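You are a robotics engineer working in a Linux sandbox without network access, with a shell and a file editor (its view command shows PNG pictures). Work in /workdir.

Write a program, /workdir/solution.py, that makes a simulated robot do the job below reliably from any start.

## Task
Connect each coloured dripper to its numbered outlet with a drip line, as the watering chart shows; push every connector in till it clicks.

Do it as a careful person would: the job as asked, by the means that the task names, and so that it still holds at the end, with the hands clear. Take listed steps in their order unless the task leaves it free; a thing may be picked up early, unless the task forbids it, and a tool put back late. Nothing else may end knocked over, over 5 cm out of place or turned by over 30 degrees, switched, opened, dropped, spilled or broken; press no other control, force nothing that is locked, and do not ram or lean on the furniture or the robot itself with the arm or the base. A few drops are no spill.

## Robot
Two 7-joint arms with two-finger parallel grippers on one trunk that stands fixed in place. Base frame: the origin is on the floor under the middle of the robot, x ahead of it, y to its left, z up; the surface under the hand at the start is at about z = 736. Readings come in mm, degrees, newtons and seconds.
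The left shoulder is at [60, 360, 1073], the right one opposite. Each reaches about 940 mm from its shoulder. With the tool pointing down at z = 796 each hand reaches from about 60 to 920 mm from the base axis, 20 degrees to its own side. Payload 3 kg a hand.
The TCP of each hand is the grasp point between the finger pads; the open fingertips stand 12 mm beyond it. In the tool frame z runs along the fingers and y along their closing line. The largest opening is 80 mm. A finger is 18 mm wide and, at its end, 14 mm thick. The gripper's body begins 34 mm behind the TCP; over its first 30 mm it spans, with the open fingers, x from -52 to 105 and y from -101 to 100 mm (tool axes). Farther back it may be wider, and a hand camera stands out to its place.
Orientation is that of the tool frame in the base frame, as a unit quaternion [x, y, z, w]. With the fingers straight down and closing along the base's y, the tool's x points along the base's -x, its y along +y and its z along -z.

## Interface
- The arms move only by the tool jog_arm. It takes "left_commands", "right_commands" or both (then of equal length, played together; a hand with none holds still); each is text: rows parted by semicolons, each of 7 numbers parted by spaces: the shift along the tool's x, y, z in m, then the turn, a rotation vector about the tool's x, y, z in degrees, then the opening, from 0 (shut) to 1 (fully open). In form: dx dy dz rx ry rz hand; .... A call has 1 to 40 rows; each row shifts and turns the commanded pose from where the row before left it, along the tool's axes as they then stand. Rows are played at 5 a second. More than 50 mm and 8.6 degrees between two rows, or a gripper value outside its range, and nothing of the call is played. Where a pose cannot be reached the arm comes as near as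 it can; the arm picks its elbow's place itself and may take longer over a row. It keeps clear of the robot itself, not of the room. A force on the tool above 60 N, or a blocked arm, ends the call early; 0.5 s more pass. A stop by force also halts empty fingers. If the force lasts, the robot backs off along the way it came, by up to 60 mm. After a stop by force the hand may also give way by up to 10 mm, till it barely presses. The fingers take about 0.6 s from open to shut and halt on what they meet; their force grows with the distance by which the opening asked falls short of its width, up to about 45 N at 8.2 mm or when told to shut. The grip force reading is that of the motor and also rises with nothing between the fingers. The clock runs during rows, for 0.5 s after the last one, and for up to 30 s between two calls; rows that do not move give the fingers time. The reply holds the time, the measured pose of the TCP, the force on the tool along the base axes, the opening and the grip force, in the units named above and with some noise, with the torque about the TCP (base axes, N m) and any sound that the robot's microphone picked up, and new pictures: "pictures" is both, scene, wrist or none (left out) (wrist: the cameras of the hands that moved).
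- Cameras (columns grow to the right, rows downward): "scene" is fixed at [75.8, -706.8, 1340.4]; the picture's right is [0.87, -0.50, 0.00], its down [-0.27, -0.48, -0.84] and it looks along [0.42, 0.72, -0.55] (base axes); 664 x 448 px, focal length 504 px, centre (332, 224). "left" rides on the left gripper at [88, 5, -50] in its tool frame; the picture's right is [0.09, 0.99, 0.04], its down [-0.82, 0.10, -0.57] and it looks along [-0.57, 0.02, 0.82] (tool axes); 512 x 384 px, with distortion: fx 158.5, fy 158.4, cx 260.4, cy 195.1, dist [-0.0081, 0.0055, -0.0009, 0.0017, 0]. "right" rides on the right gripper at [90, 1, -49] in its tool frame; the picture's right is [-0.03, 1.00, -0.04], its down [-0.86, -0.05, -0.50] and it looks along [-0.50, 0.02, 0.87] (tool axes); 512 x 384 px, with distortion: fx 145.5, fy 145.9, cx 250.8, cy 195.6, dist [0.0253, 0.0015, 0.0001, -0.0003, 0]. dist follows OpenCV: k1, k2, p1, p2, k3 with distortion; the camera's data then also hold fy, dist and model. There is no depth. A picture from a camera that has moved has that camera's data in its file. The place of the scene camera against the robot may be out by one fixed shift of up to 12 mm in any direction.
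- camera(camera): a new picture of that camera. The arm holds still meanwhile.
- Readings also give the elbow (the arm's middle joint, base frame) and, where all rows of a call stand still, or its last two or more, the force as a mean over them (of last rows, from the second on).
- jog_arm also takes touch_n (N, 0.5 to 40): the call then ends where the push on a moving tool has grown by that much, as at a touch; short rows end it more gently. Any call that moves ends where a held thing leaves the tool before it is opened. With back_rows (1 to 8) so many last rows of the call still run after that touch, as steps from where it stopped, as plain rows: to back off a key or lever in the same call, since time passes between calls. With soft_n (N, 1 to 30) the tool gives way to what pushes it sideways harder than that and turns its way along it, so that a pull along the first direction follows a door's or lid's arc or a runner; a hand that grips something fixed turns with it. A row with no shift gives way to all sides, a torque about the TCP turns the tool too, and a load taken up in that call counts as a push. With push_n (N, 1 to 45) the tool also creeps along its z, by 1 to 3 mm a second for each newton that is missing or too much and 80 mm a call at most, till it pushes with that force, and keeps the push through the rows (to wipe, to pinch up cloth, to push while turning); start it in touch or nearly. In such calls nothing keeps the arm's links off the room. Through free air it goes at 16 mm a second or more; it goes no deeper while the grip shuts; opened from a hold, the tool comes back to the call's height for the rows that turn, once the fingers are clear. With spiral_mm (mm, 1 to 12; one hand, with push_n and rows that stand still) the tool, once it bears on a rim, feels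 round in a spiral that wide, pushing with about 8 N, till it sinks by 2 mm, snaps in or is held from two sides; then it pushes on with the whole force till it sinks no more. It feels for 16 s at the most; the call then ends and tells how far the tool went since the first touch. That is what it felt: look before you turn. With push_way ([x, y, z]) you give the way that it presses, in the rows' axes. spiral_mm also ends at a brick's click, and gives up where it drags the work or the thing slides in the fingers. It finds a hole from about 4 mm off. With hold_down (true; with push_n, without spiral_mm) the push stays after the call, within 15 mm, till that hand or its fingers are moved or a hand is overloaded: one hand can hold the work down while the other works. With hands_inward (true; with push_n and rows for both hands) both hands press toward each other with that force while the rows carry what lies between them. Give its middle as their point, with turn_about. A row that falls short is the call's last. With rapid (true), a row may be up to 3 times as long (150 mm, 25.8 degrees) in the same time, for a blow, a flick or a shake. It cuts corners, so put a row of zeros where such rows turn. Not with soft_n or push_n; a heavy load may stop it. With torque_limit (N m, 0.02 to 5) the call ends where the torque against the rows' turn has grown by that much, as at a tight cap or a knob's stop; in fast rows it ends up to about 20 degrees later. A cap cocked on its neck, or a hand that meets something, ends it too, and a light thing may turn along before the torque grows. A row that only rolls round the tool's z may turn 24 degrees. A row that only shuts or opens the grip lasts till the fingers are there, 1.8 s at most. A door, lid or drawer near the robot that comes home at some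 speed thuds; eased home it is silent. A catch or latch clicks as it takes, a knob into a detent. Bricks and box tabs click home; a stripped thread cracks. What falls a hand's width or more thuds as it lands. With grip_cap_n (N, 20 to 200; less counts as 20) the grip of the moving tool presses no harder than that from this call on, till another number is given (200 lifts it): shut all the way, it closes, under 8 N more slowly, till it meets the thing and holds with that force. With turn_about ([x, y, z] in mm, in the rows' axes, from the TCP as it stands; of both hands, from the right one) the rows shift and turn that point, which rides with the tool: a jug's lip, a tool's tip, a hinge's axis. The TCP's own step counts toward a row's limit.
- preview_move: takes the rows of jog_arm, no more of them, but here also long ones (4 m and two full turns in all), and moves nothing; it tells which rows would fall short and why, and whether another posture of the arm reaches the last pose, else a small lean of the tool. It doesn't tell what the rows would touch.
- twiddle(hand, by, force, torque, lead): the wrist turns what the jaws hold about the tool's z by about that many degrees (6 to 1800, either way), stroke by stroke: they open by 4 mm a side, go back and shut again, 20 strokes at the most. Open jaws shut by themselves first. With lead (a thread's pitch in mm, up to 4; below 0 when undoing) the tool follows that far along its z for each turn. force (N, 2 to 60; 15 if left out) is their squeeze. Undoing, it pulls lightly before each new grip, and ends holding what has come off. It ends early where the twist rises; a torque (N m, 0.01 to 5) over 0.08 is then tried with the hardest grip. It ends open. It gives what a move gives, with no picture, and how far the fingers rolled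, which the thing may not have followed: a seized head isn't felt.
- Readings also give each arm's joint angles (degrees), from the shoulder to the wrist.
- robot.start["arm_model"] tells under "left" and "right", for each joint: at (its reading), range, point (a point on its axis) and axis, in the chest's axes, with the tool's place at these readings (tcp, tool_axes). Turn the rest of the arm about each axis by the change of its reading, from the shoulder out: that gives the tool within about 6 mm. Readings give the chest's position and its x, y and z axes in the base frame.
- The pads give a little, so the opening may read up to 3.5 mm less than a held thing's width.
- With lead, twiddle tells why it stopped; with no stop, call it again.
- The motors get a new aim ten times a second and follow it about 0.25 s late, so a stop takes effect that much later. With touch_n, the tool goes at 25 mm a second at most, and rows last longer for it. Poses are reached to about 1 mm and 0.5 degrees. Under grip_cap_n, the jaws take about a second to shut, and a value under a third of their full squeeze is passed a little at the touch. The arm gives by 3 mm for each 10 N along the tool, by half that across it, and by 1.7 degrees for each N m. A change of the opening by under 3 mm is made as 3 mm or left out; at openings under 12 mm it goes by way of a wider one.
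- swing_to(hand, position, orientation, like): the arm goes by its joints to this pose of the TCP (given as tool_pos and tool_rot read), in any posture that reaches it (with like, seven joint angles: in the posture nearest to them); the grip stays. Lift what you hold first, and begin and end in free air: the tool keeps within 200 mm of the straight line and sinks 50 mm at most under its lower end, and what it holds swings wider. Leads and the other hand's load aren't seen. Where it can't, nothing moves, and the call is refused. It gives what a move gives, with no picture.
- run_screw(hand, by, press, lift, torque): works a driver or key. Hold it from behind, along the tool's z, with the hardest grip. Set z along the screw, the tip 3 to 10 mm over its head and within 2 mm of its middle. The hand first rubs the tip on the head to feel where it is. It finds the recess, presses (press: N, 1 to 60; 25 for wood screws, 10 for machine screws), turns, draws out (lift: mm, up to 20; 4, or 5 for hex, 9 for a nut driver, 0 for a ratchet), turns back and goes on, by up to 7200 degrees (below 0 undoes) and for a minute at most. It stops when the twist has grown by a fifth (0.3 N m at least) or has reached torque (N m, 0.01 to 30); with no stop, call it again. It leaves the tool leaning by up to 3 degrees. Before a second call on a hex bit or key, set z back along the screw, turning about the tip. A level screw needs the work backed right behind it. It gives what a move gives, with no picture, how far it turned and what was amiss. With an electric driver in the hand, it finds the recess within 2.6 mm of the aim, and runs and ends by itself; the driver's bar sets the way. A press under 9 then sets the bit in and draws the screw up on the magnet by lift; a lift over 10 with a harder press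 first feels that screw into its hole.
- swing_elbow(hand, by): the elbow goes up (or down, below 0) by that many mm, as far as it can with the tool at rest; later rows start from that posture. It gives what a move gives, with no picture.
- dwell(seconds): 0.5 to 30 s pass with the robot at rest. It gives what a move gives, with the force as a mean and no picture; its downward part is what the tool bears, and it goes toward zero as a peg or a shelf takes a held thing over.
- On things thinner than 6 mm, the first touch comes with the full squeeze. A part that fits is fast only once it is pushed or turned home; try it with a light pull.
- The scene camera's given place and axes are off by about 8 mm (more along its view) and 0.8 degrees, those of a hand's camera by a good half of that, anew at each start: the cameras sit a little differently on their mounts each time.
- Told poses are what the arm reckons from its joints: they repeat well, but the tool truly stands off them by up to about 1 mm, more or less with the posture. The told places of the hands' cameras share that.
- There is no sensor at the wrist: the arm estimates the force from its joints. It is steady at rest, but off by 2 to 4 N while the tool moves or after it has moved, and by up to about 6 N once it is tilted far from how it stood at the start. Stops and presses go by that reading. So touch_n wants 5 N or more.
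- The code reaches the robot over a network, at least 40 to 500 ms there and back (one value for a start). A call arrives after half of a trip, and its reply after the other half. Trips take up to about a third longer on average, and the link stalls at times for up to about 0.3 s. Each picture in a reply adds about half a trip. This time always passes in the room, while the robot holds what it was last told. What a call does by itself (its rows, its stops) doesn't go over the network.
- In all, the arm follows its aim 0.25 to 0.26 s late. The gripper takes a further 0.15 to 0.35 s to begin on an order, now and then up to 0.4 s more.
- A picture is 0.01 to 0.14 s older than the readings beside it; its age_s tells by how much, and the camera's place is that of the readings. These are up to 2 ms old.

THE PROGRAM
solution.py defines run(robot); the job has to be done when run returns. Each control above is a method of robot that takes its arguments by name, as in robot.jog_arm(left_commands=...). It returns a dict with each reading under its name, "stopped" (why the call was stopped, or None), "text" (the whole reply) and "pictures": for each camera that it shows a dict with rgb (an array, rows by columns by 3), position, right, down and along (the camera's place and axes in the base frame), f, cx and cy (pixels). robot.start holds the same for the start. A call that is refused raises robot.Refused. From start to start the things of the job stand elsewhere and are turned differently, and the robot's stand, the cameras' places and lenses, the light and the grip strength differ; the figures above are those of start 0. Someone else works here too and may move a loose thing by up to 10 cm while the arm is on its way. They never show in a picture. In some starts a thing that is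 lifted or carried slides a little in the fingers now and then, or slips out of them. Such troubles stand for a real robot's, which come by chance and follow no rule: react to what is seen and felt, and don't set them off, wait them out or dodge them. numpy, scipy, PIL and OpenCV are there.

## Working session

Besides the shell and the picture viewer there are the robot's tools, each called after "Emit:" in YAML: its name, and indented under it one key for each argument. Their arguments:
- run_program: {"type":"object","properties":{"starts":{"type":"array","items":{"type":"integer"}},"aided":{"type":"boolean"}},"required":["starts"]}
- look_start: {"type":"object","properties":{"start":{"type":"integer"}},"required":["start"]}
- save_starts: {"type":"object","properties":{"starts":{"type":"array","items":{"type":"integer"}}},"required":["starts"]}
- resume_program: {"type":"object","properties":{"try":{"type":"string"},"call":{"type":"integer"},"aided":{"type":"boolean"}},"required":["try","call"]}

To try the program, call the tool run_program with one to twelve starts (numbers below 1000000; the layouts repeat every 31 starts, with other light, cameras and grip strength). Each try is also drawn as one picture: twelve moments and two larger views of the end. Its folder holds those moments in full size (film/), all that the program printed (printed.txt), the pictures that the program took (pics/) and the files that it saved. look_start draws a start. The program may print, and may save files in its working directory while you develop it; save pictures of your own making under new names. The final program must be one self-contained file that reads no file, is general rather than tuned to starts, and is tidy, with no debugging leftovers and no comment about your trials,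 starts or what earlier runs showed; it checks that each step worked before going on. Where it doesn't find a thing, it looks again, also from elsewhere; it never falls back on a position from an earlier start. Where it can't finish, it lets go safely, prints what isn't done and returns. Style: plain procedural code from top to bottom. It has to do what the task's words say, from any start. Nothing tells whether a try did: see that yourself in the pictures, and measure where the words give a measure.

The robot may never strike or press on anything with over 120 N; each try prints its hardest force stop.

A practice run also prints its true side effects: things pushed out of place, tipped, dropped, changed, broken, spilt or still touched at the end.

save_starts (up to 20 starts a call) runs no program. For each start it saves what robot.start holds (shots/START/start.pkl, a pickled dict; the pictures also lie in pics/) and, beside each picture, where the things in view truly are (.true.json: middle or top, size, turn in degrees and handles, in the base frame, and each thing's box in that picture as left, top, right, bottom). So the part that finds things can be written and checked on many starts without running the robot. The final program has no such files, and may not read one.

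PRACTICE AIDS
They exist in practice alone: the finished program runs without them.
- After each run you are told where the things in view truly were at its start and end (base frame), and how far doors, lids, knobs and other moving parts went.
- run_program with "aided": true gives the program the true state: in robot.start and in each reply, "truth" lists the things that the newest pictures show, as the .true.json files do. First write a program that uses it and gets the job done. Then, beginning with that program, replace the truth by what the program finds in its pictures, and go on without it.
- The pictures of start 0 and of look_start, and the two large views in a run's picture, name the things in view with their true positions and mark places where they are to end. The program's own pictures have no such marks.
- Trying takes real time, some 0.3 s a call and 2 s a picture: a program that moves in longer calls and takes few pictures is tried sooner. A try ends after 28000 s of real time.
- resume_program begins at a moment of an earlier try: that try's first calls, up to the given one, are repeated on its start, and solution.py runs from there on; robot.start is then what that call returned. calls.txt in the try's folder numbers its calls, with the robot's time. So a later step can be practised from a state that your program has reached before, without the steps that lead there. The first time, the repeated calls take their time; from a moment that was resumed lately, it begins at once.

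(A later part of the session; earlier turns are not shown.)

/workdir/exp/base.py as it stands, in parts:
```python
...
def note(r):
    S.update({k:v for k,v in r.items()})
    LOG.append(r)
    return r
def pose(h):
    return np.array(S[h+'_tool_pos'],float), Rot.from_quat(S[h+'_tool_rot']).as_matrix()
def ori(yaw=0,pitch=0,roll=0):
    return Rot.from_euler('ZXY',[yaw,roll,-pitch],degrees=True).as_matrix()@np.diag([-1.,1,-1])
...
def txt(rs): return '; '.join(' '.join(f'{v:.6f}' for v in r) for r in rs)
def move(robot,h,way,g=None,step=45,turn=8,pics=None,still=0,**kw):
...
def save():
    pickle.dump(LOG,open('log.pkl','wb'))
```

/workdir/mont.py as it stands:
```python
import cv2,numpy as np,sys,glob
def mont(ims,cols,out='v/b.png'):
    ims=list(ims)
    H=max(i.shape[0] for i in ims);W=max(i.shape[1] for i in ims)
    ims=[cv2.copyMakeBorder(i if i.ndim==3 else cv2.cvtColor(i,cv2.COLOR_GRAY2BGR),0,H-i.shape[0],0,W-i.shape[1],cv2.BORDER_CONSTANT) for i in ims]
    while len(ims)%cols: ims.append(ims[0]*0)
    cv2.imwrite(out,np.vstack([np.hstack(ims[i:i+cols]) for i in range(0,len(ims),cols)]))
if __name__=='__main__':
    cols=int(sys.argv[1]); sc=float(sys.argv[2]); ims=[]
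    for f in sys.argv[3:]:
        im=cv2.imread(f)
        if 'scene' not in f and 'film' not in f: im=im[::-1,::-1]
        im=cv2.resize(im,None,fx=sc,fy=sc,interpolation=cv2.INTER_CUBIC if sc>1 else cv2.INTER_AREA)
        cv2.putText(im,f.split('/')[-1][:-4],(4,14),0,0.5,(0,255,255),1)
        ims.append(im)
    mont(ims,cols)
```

Emit:
run_program:
  starts: [0]
  aided: true

```text
start 0: the program ran to its end; ended at 141 s after 60 calls; force stops 0; side effects: none; picture: runs/007_start0/film.png
truly, at the start (base frame, mm): drip line middle [349.0, 41.0, 737.0]; line connector middle [338.0, 303.0, 744.0], turned -8.0 degrees; line connector middle [400.0, -221.0, 744.0], turned -178.0 degrees; drip line middle [430.0, -89.0, 738.0]; line connector middle [382.0, 171.0, 744.0], turned -1.0 degrees; line connector middle [405.0, -347.0, 744.0], turned 158.0 degrees; drip line middle [546.0, -66.0, 738.0]; line connector middle [569.0, 202.0, 744.0], turned -4.0 degrees; line connector middle [538.0, -336.0, 744.0], turned -178.0 degrees; drip line middle [493.0, -152.0, 740.0]; line connector middle [465.0, 110.0, 744.0], turned 21.0 degrees; line connector middle [480.0, -418.0, 744.0], turned -170.0 degrees; drip line middle [526.0, 3.0, 742.0]; line connector middle [504.0, 253.0, 744.0], turned 30.0 degrees; line connector middle [499.0, -250.0, 744.0], turned -6.0 degrees; potted aster middle [710.0, 249.0, 824.0], turned -108.0 degrees
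truly, at the end (base frame, mm): drip line middle [349.0, 41.0, 737.0]; line connector middle [338.0, 303.0, 744.0], turned -8.0 degrees; line connector middle [400.0, -221.0, 744.0], turned -178.0 degrees; drip line middle [430.0, -89.0, 738.0]; line connector middle [382.0, 171.0, 744.0], turned -1.0 degrees; line connector middle [405.0, -347.0, 744.0], turned 158.0 degrees; drip line middle [546.0, -66.0, 738.0]; line connector middle [569.0, 202.0, 744.0], turned -4.0 degrees; line connector middle [538.0, -336.0, 744.0], turned -178.0 degrees; drip line middle [493.0, -152.0, 740.0]; line connector middle [466.0, 110.0, 744.0], turned 21.0 degrees; line connector middle [480.0, -418.0, 744.0], turned -170.0 degrees; drip line middle [526.0, 3.0, 742.0]; line connector middle [504.0, 253.0, 744.0], turned 30.0 degrees; line connector middle [499.0, -250.0, 744.0], turned -6.0 degrees; potted aster middle [695.0, 150.0, 833.0], turned -85.0 degrees
hanged by as much as was asked; the commanded pose now lies on the row's line, as far along as the tool got
right t 108.9 err [ 0.5 -0.3 10. ] 0.3 F [0.3, -1.0, -0.1] q [-37.4, 31.5, 11.6, 130.9, 7.0, 22.9, -33.7]
PROBEZ 0 10 [ 520.5 -560.3  750. ] [0.3, -1.0, -0.1] [0.16, 0.04, 0.05]
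right t 110.0 err [-0.1  0.2 -0.8] 0.1 F [0.8, -1.5, -1.5] q [-38.2, 23.8, 12.7, 133.3, 8.1, 28.1, -33.6]
right t 111.3 err [0.3 0.4 0.4] 0.3 F [-0.7, -2.8, 0.7] q [-45.0, 30.5, 17.3, 128.2, 16.1, 33.3, -43.8]
STOP stopped in row 15 (right hand): the force on the tool changed by as much as was asked; the commanded pose now lies on the row's line, as far along as the tool got
right t 114.9 err [-0.1  0.5 11.7] 0.3 F [-0.9, -1.1, -0.4] q [-44.6, 33.3, 16.8, 127.5, 15.8, 31.3, -44.1]
PROBEZ 0 20 [ 519.9 -559.5  751.7] [-0.9, -1.1, -0.4] [0.22, -0.18, 0.05]
right t 116.0 err [ 0.5  0.3 -0.2] 0.5 F [0.2, -1.9, -0.3] q [-45.2, 26.2, 17.5, 129.0, 16.6, 37.0, -42.6]
right t 117.2 err [ 0.  -0.6 -0.2] 0.4 F [-2.0, -1.2, -1.7] q [-49.1, 33.0, 19.2, 124.5, 20.8, 41.0, -49.3]
STOP stopped in row 14 (right hand): the force on the tool changed by as much as was asked; the commanded pose now lies on the row's line, as far along as the tool got
right t 120.7 err [-0.2 -0.6 12.6] 0.2 F [-0.8, -1.1, -0.7] q [-48.7, 35.5, 18.8, 123.7, 20.6, 39.3, -49.8]
PROBEZ 0 28 [ 519.8 -560.6  752.6] [-0.8, -1.1, -0.7] [0.08, -0.11, 0.02]
right t 121.9 err [ 0.7 -0.1  0.5] 0.5 F [-0.1, -0.3, -1.2] q [-49.0, 28.7, 19.4, 125.2, 20.8, 44.5, -48.1]
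right t 124.9 err [-1.1 -0.6 -0.1] 0.2 F [-0.2, -0.5, -0.5] q [-22.3, 41.9, 3.3, 103.6, -14.8, 73.8, -9.9]
STOP stopped in row 15 (right hand): the force on the tool changed by as much as was asked; the commanded pose now lies on the row's line, as far along as the tool got
right t 128.6 err [-0.1 -0.5 11. ] 0.3 F [0.7, -1.2, 0.3] q [-22.2, 44.3, 3.1, 102.6, -14.9, 72.4, -9.6]
PROBEZ -40 0 [ 519.9 -560.5  751. ] [0.7, -1.2, 0.3] [0.08, -0.06, 0.01]
right t 129.7 err [-0.7  0.5 -0.5] 0.4 F [1.0, -0.5, -0.2] q [-22.1, 37.9, 3.3, 105.3, -14.4, 75.5, -10.3]
right t 133.0 err [ 0.5  0.5 -1.1] 0.5 F [-1.1, -1.6, -2.2] q [1.1, 3.5, 34.4, 140.3, -3.5, 37.4, 38.6]
left t 137.1 err [0.4 0.  0.1] 0.1 F [-0.6, -2.2, 2.3] q [44.8, -5.1, -20.8, 147.7, 79.5, 45.3, -130.6]
left t 138.0 err [-1.  -0.6  0. ] 0.3 F [0.5, -2.0, 1.7] q [41.4, -7.7, -23.3, 150.4, 75.2, 47.7, -131.8]
right t 141.1 err [-0.4  0.   0.6] 0.4 F [0.2, -1.0, -0.3] q [-1.0, 16.6, 45.6, 127.5, -18.0, 42.1, -33.3]
```

```bash
cd /workdir; grep -E "PROBE|STOP" runs/007_start0/printed.txt | cut -c1-200 | uniq; python3 mont.py 2 1.8 $(ls runs/007_start0/pics/*left.png | grep -v 000_)
```

```text
STOP stopped in row 7 (right hand): the force on the tool changed by as much as was asked; the commanded pose now lies on the row's line, as far along as the tool got
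PROBE 0 760 [549.5 -89.5 760. ] [-0.7, -2.3, -0.8] [0.2, -0.01, 0.06]
STOP stopped in row 25 (right hand): the force on the tool changed by as much as was asked; the commanded pose now lies on the row's line, as far along as the tool got
PROBE 0 768 [583.6 -89.8 767.5] [-2.1, -2.3, -0.3] [0.19, 0.04, 0.04]
STOP stopped in row 25 (right hand): the force on the tool changed by as much as was asked; the commanded pose now lies on the row's line, as far along as the tool got
PROBE 0 774 [584.7 -89.8 774.1] [0.2, -2.0, 0.0] [0.43, -0.03, -0.11]
STOP stopped in row 30 (right hand): the force on the tool changed by as much as was asked; the commanded pose now lies on the row's line, as far along as the tool got
PROBE 0 782 [591.3 -91.  782.2] [-0.3, -2.5, -1.2] [0.07, 0.22, 0.17]
STOP stopped in row 23 (right hand): the force on the tool changed by as much as was asked; the commanded pose now lies on the row's line, as far along as the tool got
PROBE 10 760 [580.  -89.8 761.1] [-0.7, -1.4, 0.1] [0.25, -0.05, 0.06]
STOP stopped in row 28 (right hand): the force on the tool changed by as much as was asked; the commanded pose now lies on the row's line, as far along as the tool got
PROBE 20 760 [589.4 -90.3 759.7] [-2.2, -0.7, -0.4] [0.06, -0.19, 0.1]
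STOP stopped in row 11 (right hand): the force on the tool changed by as much as was asked; the commanded pose now lies on the row's line, as far along as the tool got
PROBEY 760 [501.  -59.8 759.8] [-1.2, -0.4, -1.2] [0.14, -0.08, 0.09]
STOP stopped in row 13 (right hand): the force on the tool changed by as much as was asked; the commanded pose now lies on the row's line, as far along as the tool got
PROBEY 774 [506.2 -59.5 774. ] [-1.4, -2.4, -1.5] [0.27, -0.07, 0.01]
STOP stopped in row 19 (right hand): the force on the tool changed by as much as was asked; the commanded pose now lies on the row's line, as far along as the tool got
PROBEZ 0 0 [ 519.2 -560.3  747.8] [0.3, -0.7, -0.7] [0.12, -0.04, -0.03]
STOP stopped in row 16 (right hand): the force on the tool changed by as much as was asked; the commanded pose now lies on the row's line, as far along as the tool got
PROBEZ 10 0 [ 519.5 -559.5  749.3] [-1.6, -1.0, -1.8] [0.13, -0.12, 0.05]
STOP stopped in row 17 (right hand): the force on the tool changed by as much as was asked; the commanded pose now lies on the row's line, as far along as the tool got
PROBEZ 20 0 [ 519.9 -560.4  749.9] [-3.2, -1.1, 0.4] [0.04, -0.17, 0.12]
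STOP stopped in row 28 (right hand): the force on the tool changed by as much as was asked; the commanded pose now lies on the row's line, as far along as the tool got
PROBEZ 30 0 [ 519.5 -559.9  750.6] [-1.7, -0.2, 1.2] [0.09, 0.05, 0.11]
PROBEZ 38 0 [ 521.6 -559.7  772.3] [0.0, -1.2, -1.1] [0.18, 0.16, 0.32]
STOP stopped in row 16 (right hand): the force on the tool changed by as much as was asked; the commanded pose now lies on the row's line, as far along as the tool got
PROBEZ 0 10 [ 520.5 -560.3  750. ] [0.3, -1.0, -0.1] [0.16, 0.04, 0.05]
STOP stopped in row 15 (right hand): the force on the tool changed by as much as was asked; the commanded pose now lies on the row's line, as far along as the tool got
PROBEZ 0 20 [ 519.9 -559.5  751.7] [-0.9, -1.1, -0.4] [0.22, -0.18, 0.05]
STOP stopped in row 14 (right hand): the force on the tool changed by as much as was asked; the commanded pose now lies on the row's line, as far along as the tool got
PROBEZ 0 28 [ 519.8 -560.6  752.6] [-0.8, -1.1, -0.7] [0.08, -0.11, 0.02]
STOP stopped in row 15 (right hand): the force on the tool changed by as much as was asked; the commanded pose now lies on the row's line, as far along as the tool got
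PROBEZ -40 0 [ 519.9 -560.5  751. ] [0.7, -1.2, 0.3] [0.08, -0.06, 0.01]
```

View /workdir/v/b.png

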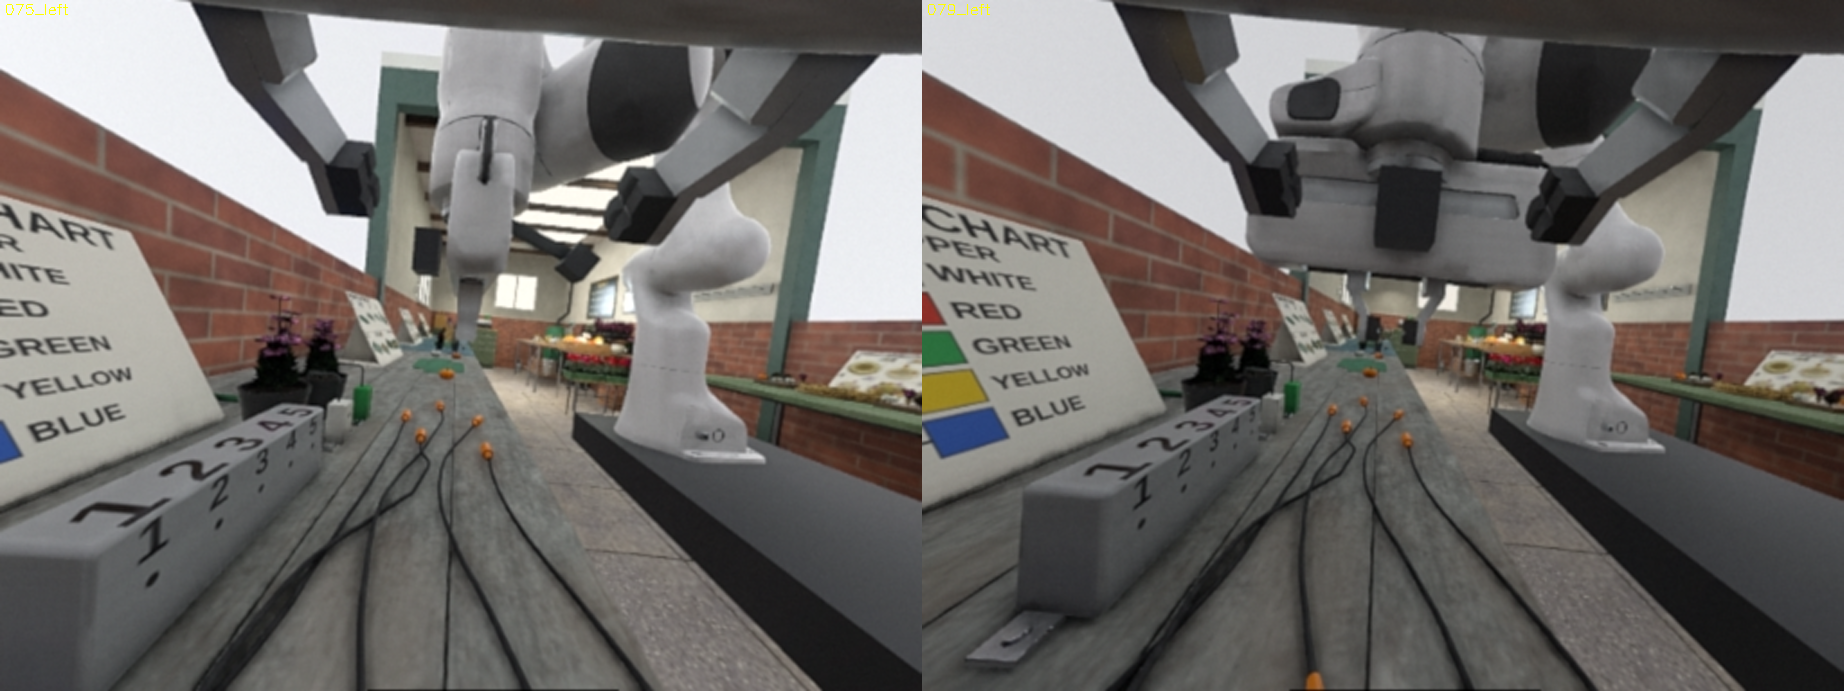

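```bash
cd /workdir; cat > exp/e4.py <<'E'
def extra(r):
    return [l[:60] for l in r['text'].split('\n') if not l.startswith(('left','right','chest','time'))]
def rep(r,h,tag=''):
    p,R=pose(h)
    tr=[(np.round(t['centre']-p,1).tolist(),t['tilt']) for t in r.get('truth',[]) if t['name']=='line connector' and np.linalg.norm(t['centre']-p)<30]
    print('REP',tag,r['time'],p,r[h+'_wrist_force'],r[h+'_opening'],r[h+'_gripper_force'],extra(r),tr)
def conns(r):
    out=[]
    T=r['truth']
    ends=[np.array(c) for t in T if t['name']=='drip line' for c in t['corners']]
    for t in T:
        if t['name']=='line connector':
            c=np.array(t['centre']); e=min(ends,key=lambda e:np.linalg.norm(e-c)); u=c-e
            out.append((c,np.degrees(np.arctan2(u[1],u[0]))))
    return out
def top(robot,h,y):
    r=move(robot,h,[([450,y,920],ori(0,-30))],g=80,pics='wrist',still=1)
    print('CON',[(c.astype(int).tolist(),round(a)) for c,a in conns(r)]); return conns(r)
def rake(robot,h,x,y,x1,g=0):
    R=ori(0,20)
    move(robot,h,[([x-30,y,820],R),([x,y,775],R)],g=g)
    move(robot,h,[([x,y,751.2],R)],step=3,touch_n=6)
    move(robot,h,[([x1,y,751.2],R)],step=5,touch_n=10)
    move(robot,h,[([x1+8,y,753],R),([x1+8,y,810],R)],step=15)
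def job(robot,h,c,yaw,pitch,dz,port,back=3):
    R=ori(yaw,pitch); p=np.array(c,float)-back*np.array([np.cos(np.radians(yaw)),np.sin(np.radians(yaw)),0])
    move(robot,h,[(p+[0,0,100],R),(p+[0,0,30],R)],g=30)
    move(robot,h,[(p+[0,0,dz],R)],step=4,touch_n=8)
    r=move(robot,h,[],g=0,still=2); rep(r,h,'grip')
    r=move(robot,h,[(p+[0,0,60],R)],step=20,pics='wrist'); rep(r,h,'lift')
    R=ori(0,pitch)
    move(robot,h,[([510,port,800],R),([574,port,776+dz],R)],step=20,turn=6)
    r=move(robot,h,[([574,port,776+dz],R)],pics='both',still=1); rep(r,h,'pre')
    r=note(robot.jog_arm(**{h+'_commands':txt([[0]*7]*10)},push_n=45,spiral_mm=4,push_way=list(R.T@[1,0,0]),pictures='both')); rep(r,h,'push')
    r=note(robot.jog_arm(**{h+'_commands':txt([[*(R.T@[-.001,0,0]),0,0,0,0]]*5+[[0]*7]*2)},touch_n=14)); rep(r,h,'pull')
    r=move(robot,h,[],g=28,still=2); rep(r,h,'open')
    r=move(robot,h,[([583,port,830],R),([520,port,900],R)])
def run(robot):
    note(robot.start)
    A=abs(robot.start['left_tool_pos'][0]-654.6)<1
    try:
        move(robot,'left',[([450,300,1050],ori(0,-20))])
        top(robot,'right',-150)
        rake(robot,'right',560,-296 if A else -250,485)
        top(robot,'right',-150)
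        move(robot,'right',[([450,-350,1000],ori(0,-20))])
        rake(robot,'left',585,155 if A else 105,485)
        C=top(robot,'left',150)
        move(robot,'left',[([450,300,1050],ori(0,-20))])
        C=top(robot,'right',-150)
        near=lambda p:min(C,key=lambda c:np.linalg.norm(c[0][:2]-p))
        job(robot,'right',*near([480,-418]),0,9.5 if A else 5,-321)
        job(robot,'right',*near([405,-347]),0,10.5 if A else 9,-221.3)
        job(robot,'right',*near([400,-221]),5,11.5 if A else 10,-116.3)
    finally: save()
E
cat exp/base.py exp/e4.py > solution.py
```

```text
(no output)
```

Emit:
run_program:
  starts: [0,62]
  aided: true

```text
start 0: the program ran to its end; ended at 117 s after 45 calls; force stops 0; side effects: none; picture: runs/008_start0/film.png
truly, at the start (base frame, mm): drip line middle [349.0, 41.0, 737.0]; line connector middle [338.0, 303.0, 744.0], turned -8.0 degrees; line connector middle [400.0, -221.0, 744.0], turned -178.0 degrees; drip line middle [430.0, -89.0, 738.0]; line connector middle [382.0, 171.0, 744.0], turned -1.0 degrees; line connector middle [405.0, -347.0, 744.0], turned 158.0 degrees; drip line middle [546.0, -66.0, 738.0]; line connector middle [569.0, 202.0, 744.0], turned -4.0 degrees; line connector middle [538.0, -336.0, 744.0], turned -178.0 degrees; drip line middle [493.0, -152.0, 740.0]; line connector middle [465.0, 110.0, 744.0], turned 21.0 degrees; line connector middle [480.0, -418.0, 744.0], turned -170.0 degrees; drip line middle [526.0, 3.0, 742.0]; line connector middle [504.0, 253.0, 744.0], turned 30.0 degrees; line connector middle [499.0, -250.0, 744.0], turned -6.0 degrees; potted aster middle [710.0, 249.0, 824.0], turned -108.0 degrees
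truly, at the end (base frame, mm): drip line middle [368.0, -110.0, 691.0]; line connector middle [275.0, -110.0, 476.0], turned 15.0 degrees; line connector middle [590.0, -117.0, 777.0], turned -68.0 degrees; drip line middle [431.0, -41.0, 740.0]; line connector middle [369.0, 222.0, 744.0], turned 5.0 degrees; line connector middle [509.0, -300.0, 744.0], turned -158.0 degrees; drip line middle [530.0, -69.0, 739.0]; line connector middle [566.0, 197.0, 744.0], turned -3.0 degrees; line connector middle [468.0, -332.0, 744.0], turned 164.0 degrees; drip line middle [484.0, -141.0, 741.0]; line connector middle [469.0, 125.0, 744.0], turned 15.0 degrees; line connector middle [514.0, -402.0, 745.0], turned -114.0 degrees; drip line middle [524.0, 2.0, 741.0]; line connector middle [505.0, 253.0, 744.0], turned 30.0 degrees; line connector middle [480.0, -251.0, 744.0], turned 9.0 degrees; potted aster middle [711.0, -221.0, 838.0], turned -29.0 degrees
 0.1, 0.1] q [0.5, 13.9, 0.5, 163.2, -5.8, 2.7, 119.6]
right t 64.0 err [1.2 0.6 0.4] 0.3 F [1.1, -2.3, 0.2] q [3.1, 18.6, 0.6, 161.6, 4.3, 0.0, 112.0]
REP grip 65.5 [ 407.4 -343.6  754.9] [1.1, -2.2, 0.3] 14.6 45.2 [] [([-1.4, -4.4, -10.9], 90)]
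right t 66.9 err [-0.6  0.6 -0.1] 0.3 F [0.5, 0.3, -1.2] q [16.5, 6.7, -11.5, 164.5, 9.3, 9.1, 109.0]
REP lift 66.9 [ 405.6 -343.6  803.9] [0.5, 0.3, -1.2] 14.4 45.3 [] [([-1.6, -4.4, -10.9], 90)]
right t 72.4 err [0.2 0.1 0.6] 0.4 F [-2.5, -2.8, 2.9] q [5.2, 27.8, 8.7, 129.5, -10.9, 23.1, 23.0]
right t 73.5 err [0.1 0.2 0.6] 0.4 F [-1.6, -1.8, 1.9] q [4.9, 27.8, 9.0, 129.6, -10.7, 23.0, 22.7]
REP pre 73.5 [ 574.1 -221.1  787.1] [-1.6, -1.8, 1.9] 14.4 44.5 [] [([4.9, 0.1, -11.1], 91)]
REP push 84.0 [ 576.2 -225.4  795.4] [-9.4, 0.4, 0.1] 14.4 45.1 ['the right tool went since the first touch: [1.2, -4.3, 7.9]'] [([3.8, 0.4, -11.4], 89)]
REP pull 86.2 [ 575.4 -225.9  796.6] [0.3, -1.2, 0.4] 14.4 45.1 [] [([4.6, -0.1, -10.6], 90)]
REP open 87.7 [ 575.4 -225.8  796.7] [0.2, -1.1, 0.6] 28.3 0.1 [] []
right t 89.1 err [-0.8 -0.2 -0.3] 0.4 F [-1.2, -0.9, -0.7] q [2.6, 5.2, 14.0, 141.2, -2.5, 33.9, 18.9]
right t 94.4 err [0.3 0.3 0.4] 0.2 F [-2.2, -0.6, -0.8] q [92.7, 32.1, -52.6, 152.5, 65.5, 23.2, 66.8]
right t 96.1 err [-0.5 -0.2 -0.4] 0.4 F [-1.5, -3.0, 0.3] q [87.8, 34.7, -47.1, 150.5, 70.6, 22.7, 62.7]
REP grip 97.4 [ 399.4 -218.2  755.1] [-1.4, -2.9, 0.2] 14.4 45.1 [] [([0.6, -2.8, -11.1], 90)]
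right t 98.8 err [0.2 0.3 0.3] 0.3 F [-0.3, -1.8, -0.6] q [101.3, 27.6, -63.3, 155.3, 55.2, 25.1, 74.5]
REP lift 98.8 [ 400.1 -217.7  804.3] [-0.3, -1.8, -0.6] 14.4 44.5 [] [([0.9, -3.3, -11.3], 90)]
right t 103.4 err [-0.1  0.  -0.1] 0.4 F [-0.2, -2.1, -1.7] q [63.7, 38.0, -34.7, 122.5, 42.5, 26.6, -2.5]
right t 104.5 err [-0.2 -0.1 -0.1] 0.4 F [0.2, -2.4, -1.9] q [63.6, 37.9, -34.5, 122.6, 42.5, 26.5, -3.0]
REP pre 104.5 [ 573.8 -116.4  787.4] [0.2, -2.4, -1.9] 14.4 44.7 [] [([3.2, -0.6, -11.4], 90)]
REP push 111.1 [ 588.  -116.   788.4] [-4.9, -0.6, 3.4] 14.4 44.9 ['the right tool went since the first touch: [9.3, 0.1, 1.4]', 'heard: snap', 'stopped in row 10 (right hand): it sank and bears again, or '] [([2.0, -1.0, -11.4], 86)]
REP pull 113.3 [ 587.9 -116.   788.3] [12.4, 0.0, -3.2] 14.4 45.0 [] [([2.1, -1.0, -11.3], 86)]
REP open 115.2 [ 587.9 -116.   788.3] [-0.1, -1.5, 0.6] 28.3 0.1 [] [([2.1, -1.0, -11.3], 87)]
right t 116.8 err [-2.3 -0.1  1.3] 1.1 F [-0.3, -2.1, 0.2] q [84.0, 16.3, -54.3, 135.5, 20.7, 33.1, 14.3]

start 62: the program ran to its end; ended at 127 s after 45 calls; force stops 1, the hardest at 60 N; side effects: none; picture: runs/008_start62/film.png
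truly, at the start (base frame, mm): drip line middle [350.0, 42.0, 737.0]; line connector middle [340.0, 301.0, 744.0], turned -10.0 degrees; line connector middle [396.0, -220.0, 744.0], turned 177.0 degrees; drip line middle [431.0, -88.0, 738.0]; line connector middle [382.0, 171.0, 744.0], turned -3.0 degrees; line connector middle [393.0, -336.0, 744.0], turned 146.0 degrees; drip line middle [547.0, -67.0, 738.0]; line connector middle [569.0, 201.0, 744.0], turned -3.0 degrees; line connector middle [536.0, -336.0, 744.0], turned -179.0 degrees; drip line middle [496.0, -152.0, 740.0]; line connector middle [455.0, 101.0, 744.0], turned 32.0 degrees; line connector middle [484.0, -416.0, 744.0], turned -165.0 degrees; drip line middle [528.0, 0.0, 742.0]; line connector middle [503.0, 248.0, 744.0], turned 34.0 degrees; line connector middle [494.0, -253.0, 744.0], turned -9.0 degrees; potted aster middle [695.0, 150.0, 833.0], turned -85.0 degrees
truly, at the end (base frame, mm): drip line middle [368.0, -126.0, 691.0]; line connector middle [276.0, -131.0, 476.0], turned 19.0 degrees; line connector middle [590.0, -117.0, 777.0], turned -70.0 degrees; drip line middle [431.0, -39.0, 741.0]; line connector middle [365.0, 221.0, 744.0], turned 7.0 degrees; line connector middle [545.0, -279.0, 744.0], turned -136.0 degrees; drip line middle [497.0, -73.0, 739.0]; line connector middle [498.0, 196.0, 744.0], turned -6.0 degrees; line connector middle [482.0, -342.0, 744.0], turned 174.0 degrees; drip line middle [478.0, -142.0, 742.0]; line connector middle [459.0, 125.0, 744.0], turned 12.0 degrees; line connector middle [544.0, -392.0, 745.0], turned -92.0 degrees; drip line middle [481.0, 2.0, 741.0]; line connector middle [494.0, 269.0, 744.0], turned -9.0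 degrees; line connector middle [483.0, -261.0, 744.0], turned -178.0 degrees; potted aster middle [711.0, -221.0, 838.0], turned -29.0 degrees
.4 err [-1.3  0.4  0.8] 0.7 F [-7.0, 1.4, 6.8] q [64.6, 40.2, -45.4, 126.2, 53.1, 34.6, -20.2]
right t 78.5 err [-1.2 -0.1  0.8] 0.8 F [-9.9, 0.3, 7.5] q [64.4, 40.1, -45.2, 126.2, 53.2, 34.4, -20.9]
REP pre 78.5 [ 572.8 -221.4  785.8] [-9.9, 0.3, 7.5] 14.8 28.3 ['stops so far: 1, the hardest at 60 N'] [([3.2, 0.4, -8.8], 91)]
REP push 95.5 [ 579.  -219.3  802.2] [-5.6, -0.4, -2.8] 14.6 29.0 ['the right tool went since the first touch: [5.9, 1.8, 16.3]', 'stops so far: 1, the hardest at 60 N'] [([1.0, 0.3, -10.2], 83)]
REP pull 97.8 [ 576.9 -220.4  805.7] [1.1, -0.2, -0.5] 14.6 28.8 ['stops so far: 1, the hardest at 60 N'] [([2.1, 0.4, -9.7], 84)]
REP open 99.2 [ 576.9 -220.5  805.7] [0.7, -0.2, -0.2] 27.6 0.1 ['stops so far: 1, the hardest at 60 N'] []
right t 100.7 err [-0.1  0.7 -0.9] 0.3 F [1.5, -1.5, -0.1] q [89.3, 17.0, -70.4, 140.1, 26.8, 37.0, -2.2]
right t 104.2 err [ 0.3 -0.2  1.2] 0.3 F [-0.4, -0.4, 1.4] q [99.9, 37.5, -58.7, 152.0, 71.0, 30.1, 69.8]
right t 106.1 err [-0.  0.  0.] 0.2 F [0.3, -2.0, 2.4] q [95.5, 40.3, -52.9, 150.1, 76.3, 28.7, 66.3]
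REP grip 107.6 [ 396.  -217.1  754. ] [0.4, -1.9, 2.4] 14.6 29.5 ['stops so far: 1, the hardest at 60 N'] [([0.0, -2.9, -10.0], 90)]
right t 108.9 err [-0.4  0.2 -0.1] 0.6 F [1.3, 0.0, -0.6] q [107.3, 34.2, -67.7, 154.3, 62.9, 31.9, 75.1]
REP lift 108.9 [ 395.7 -216.8  803.9] [1.3, 0.0, -0.6] 14.6 28.9 ['stops so far: 1, the hardest at 60 N'] [([0.3, -2.2, -9.9], 90)]
right t 113.6 err [0.7 0.2 1. ] 0.3 F [-1.0, -0.6, -0.2] q [71.0, 42.2, -42.0, 121.2, 51.4, 30.7, -7.8]
right t 114.7 err [-0.8 -0.2  0.1] 0.4 F [-0.2, -0.4, 1.3] q [70.9, 42.0, -41.7, 121.6, 51.5, 30.3, -8.4]
REP pre 114.7 [ 573.2 -116.5  786.1] [-0.2, -0.4, 1.3] 14.8 29.4 ['stops so far: 1, the hardest at 60 N'] [([1.8, -0.5, -10.1], 90)]
REP push 122.4 [ 589.  -116.1  786.8] [2.4, -0.5, -0.3] 14.6 28.8 ['the right tool went since the first touch: [9.2, -0.2, 1.5]', 'heard: snap', 'stops so far: 1, the hardest at 60 N', 'stopped in row 10 (right hand): it sank and bears again, or '] [([1.0, -0.9, -9.8], 87)]
REP pull 124.5 [ 588.9 -116.2  786.7] [-1.1, -1.0, 0.5] 14.6 28.6 ['stops so far: 1, the hardest at 60 N', 'stopped in row 6 (right hand): the force on the tool changed'] [([1.1, -0.8, -9.7], 87)]
REP open 125.9 [ 588.9 -116.1  786.7] [-1.1, -1.2, 0.2] 27.6 0.1 ['stops so far: 1, the hardest at 60 N'] [([1.1, -0.9, -9.7], 87)]
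right t 127.4 err [ 0.3 -0.2  0.2] 0.2 F [1.1, -0.7, 0.4] q [93.8, 22.3, -63.6, 134.9, 31.4, 34.5, 6.8]
```

```bash
cd /workdir; ls runs; for d in runs/008* runs/009*; do grep -E "REP|STOP|CON" $d/printed.txt | cut -c1-330 | sed 's/the force on the tool changed.*//'; done; python3 mont.py 4 0.95 $(for d in runs/008* runs/009*; do ls $d/pics/*.png | grep -v 000_ | sed -n '1,4p;8,9p;14p;19p'; done)
```

```text
004_start20
005_start0
006_start0
007_start0
008_start0
008_start62
CON [([338, 303, 744], 73), ([400, -221, 744], -87), ([382, 171, 744], 87), ([405, -347, 744], -113), ([569, 202, 744], 84), ([538, -336, 744], -87), ([465, 110, 744], 110), ([480, -418, 744], -81), ([504, 253, 744], 121), ([499, -250, 744], -84)]
CON [([338, 303, 744], 73), ([400, -221, 744], -87), ([382, 171, 744], 87), ([405, -347, 744], -113), ([567, 197, 744], 87), ([470, -332, 744], -101), ([466, 110, 744], 110), ([478, -416, 744], -72), ([504, 253, 744], 121), ([477, -250, 744], -96)]
STOP stopped in row 4 (left hand): 
CON [([338, 303, 744], 73), ([400, -221, 744], -87), ([382, 171, 744], 87), ([405, -347, 744], -113), ([567, 197, 744], 87), ([470, -332, 744], -101), ([466, 110, 744], 110), ([478, -416, 744], -72), ([504, 253, 744], 121), ([477, -250, 744], -96)]
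CON [([338, 303, 744], 73), ([400, -221, 744], -87), ([382, 171, 744], 87), ([405, -347, 744], -113), ([567, 197, 744], 87), ([470, -332, 744], -101), ([466, 110, 744], 110), ([478, -416, 744], -72), ([504, 253, 744], 121), ([477, -250, 744], -96)]
REP grip 42.1 [ 477.3 -413.   754.3] [-0.9, -1.1, -0.3] 14.4 44.3 [] [([0.7, -3.0, -10.3], 90)]
REP lift 43.4 [ 477.1 -413.7  804.3] [-0.6, -2.2, -0.7] 14.4 45.2 [] [([0.9, -3.3, -10.3], 90)]
REP pre 48.8 [ 573.2 -320.5  786.2] [-4.6, -0.2, 2.6] 14.4 45.9 [] [([2.8, -0.5, -10.2], 90)]
REP push 52.2 [ 578.1 -320.1  789.5] [-5.8, -2.4, 1.0] 14.4 44.8 ['the right tool went since the first touch: [5.0, 0.6, 3.3]', 'stopped in row 10 (right hand): it sank and bears again, or '] [([2.9, 0.1, -10.5], 89)]
REP pull 54.4 [ 574.2 -320.   789.1] [-1.3, -3.8, -2.2] 14.4 44.9 [] [([2.8, 0.0, -11.1], 89)]
REP open 55.9 [ 574.2 -320.   789.1] [-1.3, -3.9, -2.0] 28.3 0.1 [] []
REP grip 65.5 [ 407.4 -343.6  754.9] [1.1, -2.2, 0.3] 14.6 45.2 [] [([-1.4, -4.4, -10.9], 90)]
REP lift 66.9 [ 405.6 -343.6  803.9] [0.5, 0.3, -1.2] 14.4 45.3 [] [([-1.6, -4.4, -10.9], 90)]
REP pre 73.5 [ 574.1 -221.1  787.1] [-1.6, -1.8, 1.9] 14.4 44.5 [] [([4.9, 0.1, -11.1], 91)]
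REP push 84.0 [ 576.2 -225.4  795.4] [-9.4, 0.4, 0.1] 14.4 45.1 ['the right tool went since the first touch: [1.2, -4.3, 7.9]'] [([3.8, 0.4, -11.4], 89)]
REP pull 86.2 [ 575.4 -225.9  796.6] [0.3, -1.2, 0.4] 14.4 45.1 [] [([4.6, -0.1, -10.6], 90)]
REP open 87.7 [ 575.4 -225.8  796.7] [0.2, -1.1, 0.6] 28.3 0.1 [] []
REP grip 97.4 [ 399.4 -218.2  755.1] [-1.4, -2.9, 0.2] 14.4 45.1 [] [([0.6, -2.8, -11.1], 90)]
REP lift 98.8 [ 400.1 -217.7  804.3] [-0.3, -1.8, -0.6] 14.4 44.5 [] [([0.9, -3.3, -11.3], 90)]
REP pre 104.5 [ 573.8 -116.4  787.4] [0.2, -2.4, -1.9] 14.4 44.7 [] [([3.2, -0.6, -11.4], 90)]
REP push 111.1 [ 588.  -116.   788.4] [-4.9, -0.6, 3.4] 14.4 44.9 ['the right tool went since the first touch: [9.3, 0.1, 1.4]', 'heard: snap', 'stopped in row 10 (right hand): it sank and bears again, or '] [([2.0, -1.0, -11.4], 86)]
REP pull 113.3 [ 587.9 -116.   788.3] [12.4, 0.0, -3.2] 14.4 45.0 [] [([2.1, -1.0, -11.3], 86)]
REP open 115.2 [ 587.9 -116.   788.3] [-0.1, -1.5, 0.6] 28.3 0.1 [] [([2.1, -1.0, -11.3], 87)]
CON [([340, 301, 744], 70), ([396, -220, 744], -93), ([382, 171, 744], 87), ([393, -336, 744], -123), ([569, 201, 744], 87), ([536, -336, 744], -87), ([455, 101, 744], 123), ([484, -416, 744], -73), ([503, 248, 744], 123), ([494, -253, 744], -90)]
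CON [([340, 301, 744], 70), ([396, -220, 744], -93), ([382, 171, 744], 87), ([393, -336, 744], -123), ([568, 193, 744], 87), ([486, -336, 744], -85), ([456, 103, 744], 121), ([483, -413, 744], -67), ([503, 248, 744], 123), ([472, -255, 744], -95)]
CON [([340, 301, 744], 70), ([396, -220, 744], -93), ([382, 171, 744], 87), ([393, -336, 744], -123), ([498, 196, 744], 81), ([484, -341, 744], -93), ([457, 116, 744], 104), ([482, -414, 744], -67), ([495, 269, 744], 82), ([477, -262, 744], -95)]
CON [([340, 301, 744], 70), ([396, -220, 744], -93), ([382, 171, 744], 87), ([393, -336, 744], -123), ([498, 196, 744], 81), ([484, -341, 744], -93), ([457, 116, 744], 104), ([482, -414, 744], -67), ([495, 269, 744], 82), ([477, -262, 744], -95)]
REP grip 42.1 [ 480.6 -410.7  748.6] [1.2, -1.7, 1.5] 14.8 29.1 [] [([1.4, -3.3, -4.6], 90)]
REP lift 43.4 [ 480.5 -411.3  804.7] [1.0, -1.3, -1.4] 14.8 29.6 [] [([1.5, -3.7, -4.7], 90)]
STOP stopped in row 16 (right hand): the force on the tool passed its limit at 60 N (the readings are from after the stop); the commanded pose is now the measured one
REP pre 48.6 [ 567.7 -320.5  781. ] [-19.4, 1.7, 5.6] 14.8 29.2 ['stops so far: 1, the hardest at 60 N'] [([3.3, -0.5, -5.0], 91)]
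REP push 55.4 [ 578.3 -320.6  794.8] [-5.7, 0.4, 2.9] 14.8 28.5 ['the right tool went since the first touch: [10.6, 0.2, 13.9]', 'stops so far: 1, the hardest at 60 N', 'stopped in row 10 (right hand): it sank and bears again, or '] [([2.7, 0.6, -4.8], 84)]
REP pull 57.6 [ 574.1 -320.2  795.2] [1.2, -1.5, 0.4] 14.8 29.2 ['stops so far: 1, the hardest at 60 N'] [([2.9, 0.2, -5.2], 84)]
REP open 58.9 [ 574.1 -320.2  795.2] [1.1, -1.2, 0.4] 27.8 0.1 ['stops so far: 1, the hardest at 60 N'] []
REP grip 70.1 [ 394.3 -333.1  753.3] [-0.5, -0.3, 1.3] 14.6 29.1 ['stops so far: 1, the hardest at 60 N'] [([-2.3, -2.9, -9.3], 90)]
REP lift 71.5 [ 394.4 -333.5  803.9] [0.7, -1.0, -2.2] 14.6 29.2 ['stops so far: 1, the hardest at 60 N'] [([-1.4, -2.5, -9.9], 90)]
REP pre 78.5 [ 572.8 -221.4  785.8] [-9.9, 0.3, 7.5] 14.8 28.3 ['stops so far: 1, the hardest at 60 N'] [([3.2, 0.4, -8.8], 91)]
REP push 95.5 [ 579.  -219.3  802.2] [-5.6, -0.4, -2.8] 14.6 29.0 ['the right tool went since the first touch: [5.9, 1.8, 16.3]', 'stops so far: 1, the hardest at 60 N'] [([1.0, 0.3, -10.2], 83)]
REP pull 97.8 [ 576.9 -220.4  805.7] [1.1, -0.2, -0.5] 14.6 28.8 ['stops so far: 1, the hardest at 60 N'] [([2.1, 0.4, -9.7], 84)]
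REP open 99.2 [ 576.9 -220.5  805.7] [0.7, -0.2, -0.2] 27.6 0.1 ['stops so far: 1, the hardest at 60 N'] []
REP grip 107.6 [ 396.  -217.1  754. ] [0.4, -1.9, 2.4] 14.6 29.5 ['stops so far: 1, the hardest at 60 N'] [([0.0, -2.9, -10.0], 90)]
REP lift 108.9 [ 395.7 -216.8  803.9] [1.3, 0.0, -0.6] 14.6 28.9 ['stops so far: 1, the hardest at 60 N'] [([0.3, -2.2, -9.9], 90)]
REP pre 114.7 [ 573.2 -116.5  786.1] [-0.2, -0.4, 1.3] 14.8 29.4 ['stops so far: 1, the hardest at 60 N'] [([1.8, -0.5, -10.1], 90)]
REP push 122.4 [ 589.  -116.1  786.8] [2.4, -0.5, -0.3] 14.6 28.8 ['the right tool went since the first touch: [9.2, -0.2, 1.5]', 'heard: snap', 'stops so far: 1, the hardest at 60 N', 'stopped in row 10 (right hand): it sank and bears again, or '] [([1.0, -0.9, -9.8], 87)]
REP pull 124.5 [ 588.9 -116.2  786.7] [-1.1, -1.0, 0.5] 14.6 28.6 ['stops so far: 1, the hardest at 60 N', 'stopped in row 6 (right hand): 
REP open 125.9 [ 588.9 -116.1  786.7] [-1.1, -1.2, 0.2] 27.6 0.1 ['stops so far: 1, the hardest at 60 N'] [([1.1, -0.9, -9.7], 87)]grep: runs/009*/printed.txt: No such file or directory
ls: cannot access 'runs/009*/pics/*.png': No such file or directory
```

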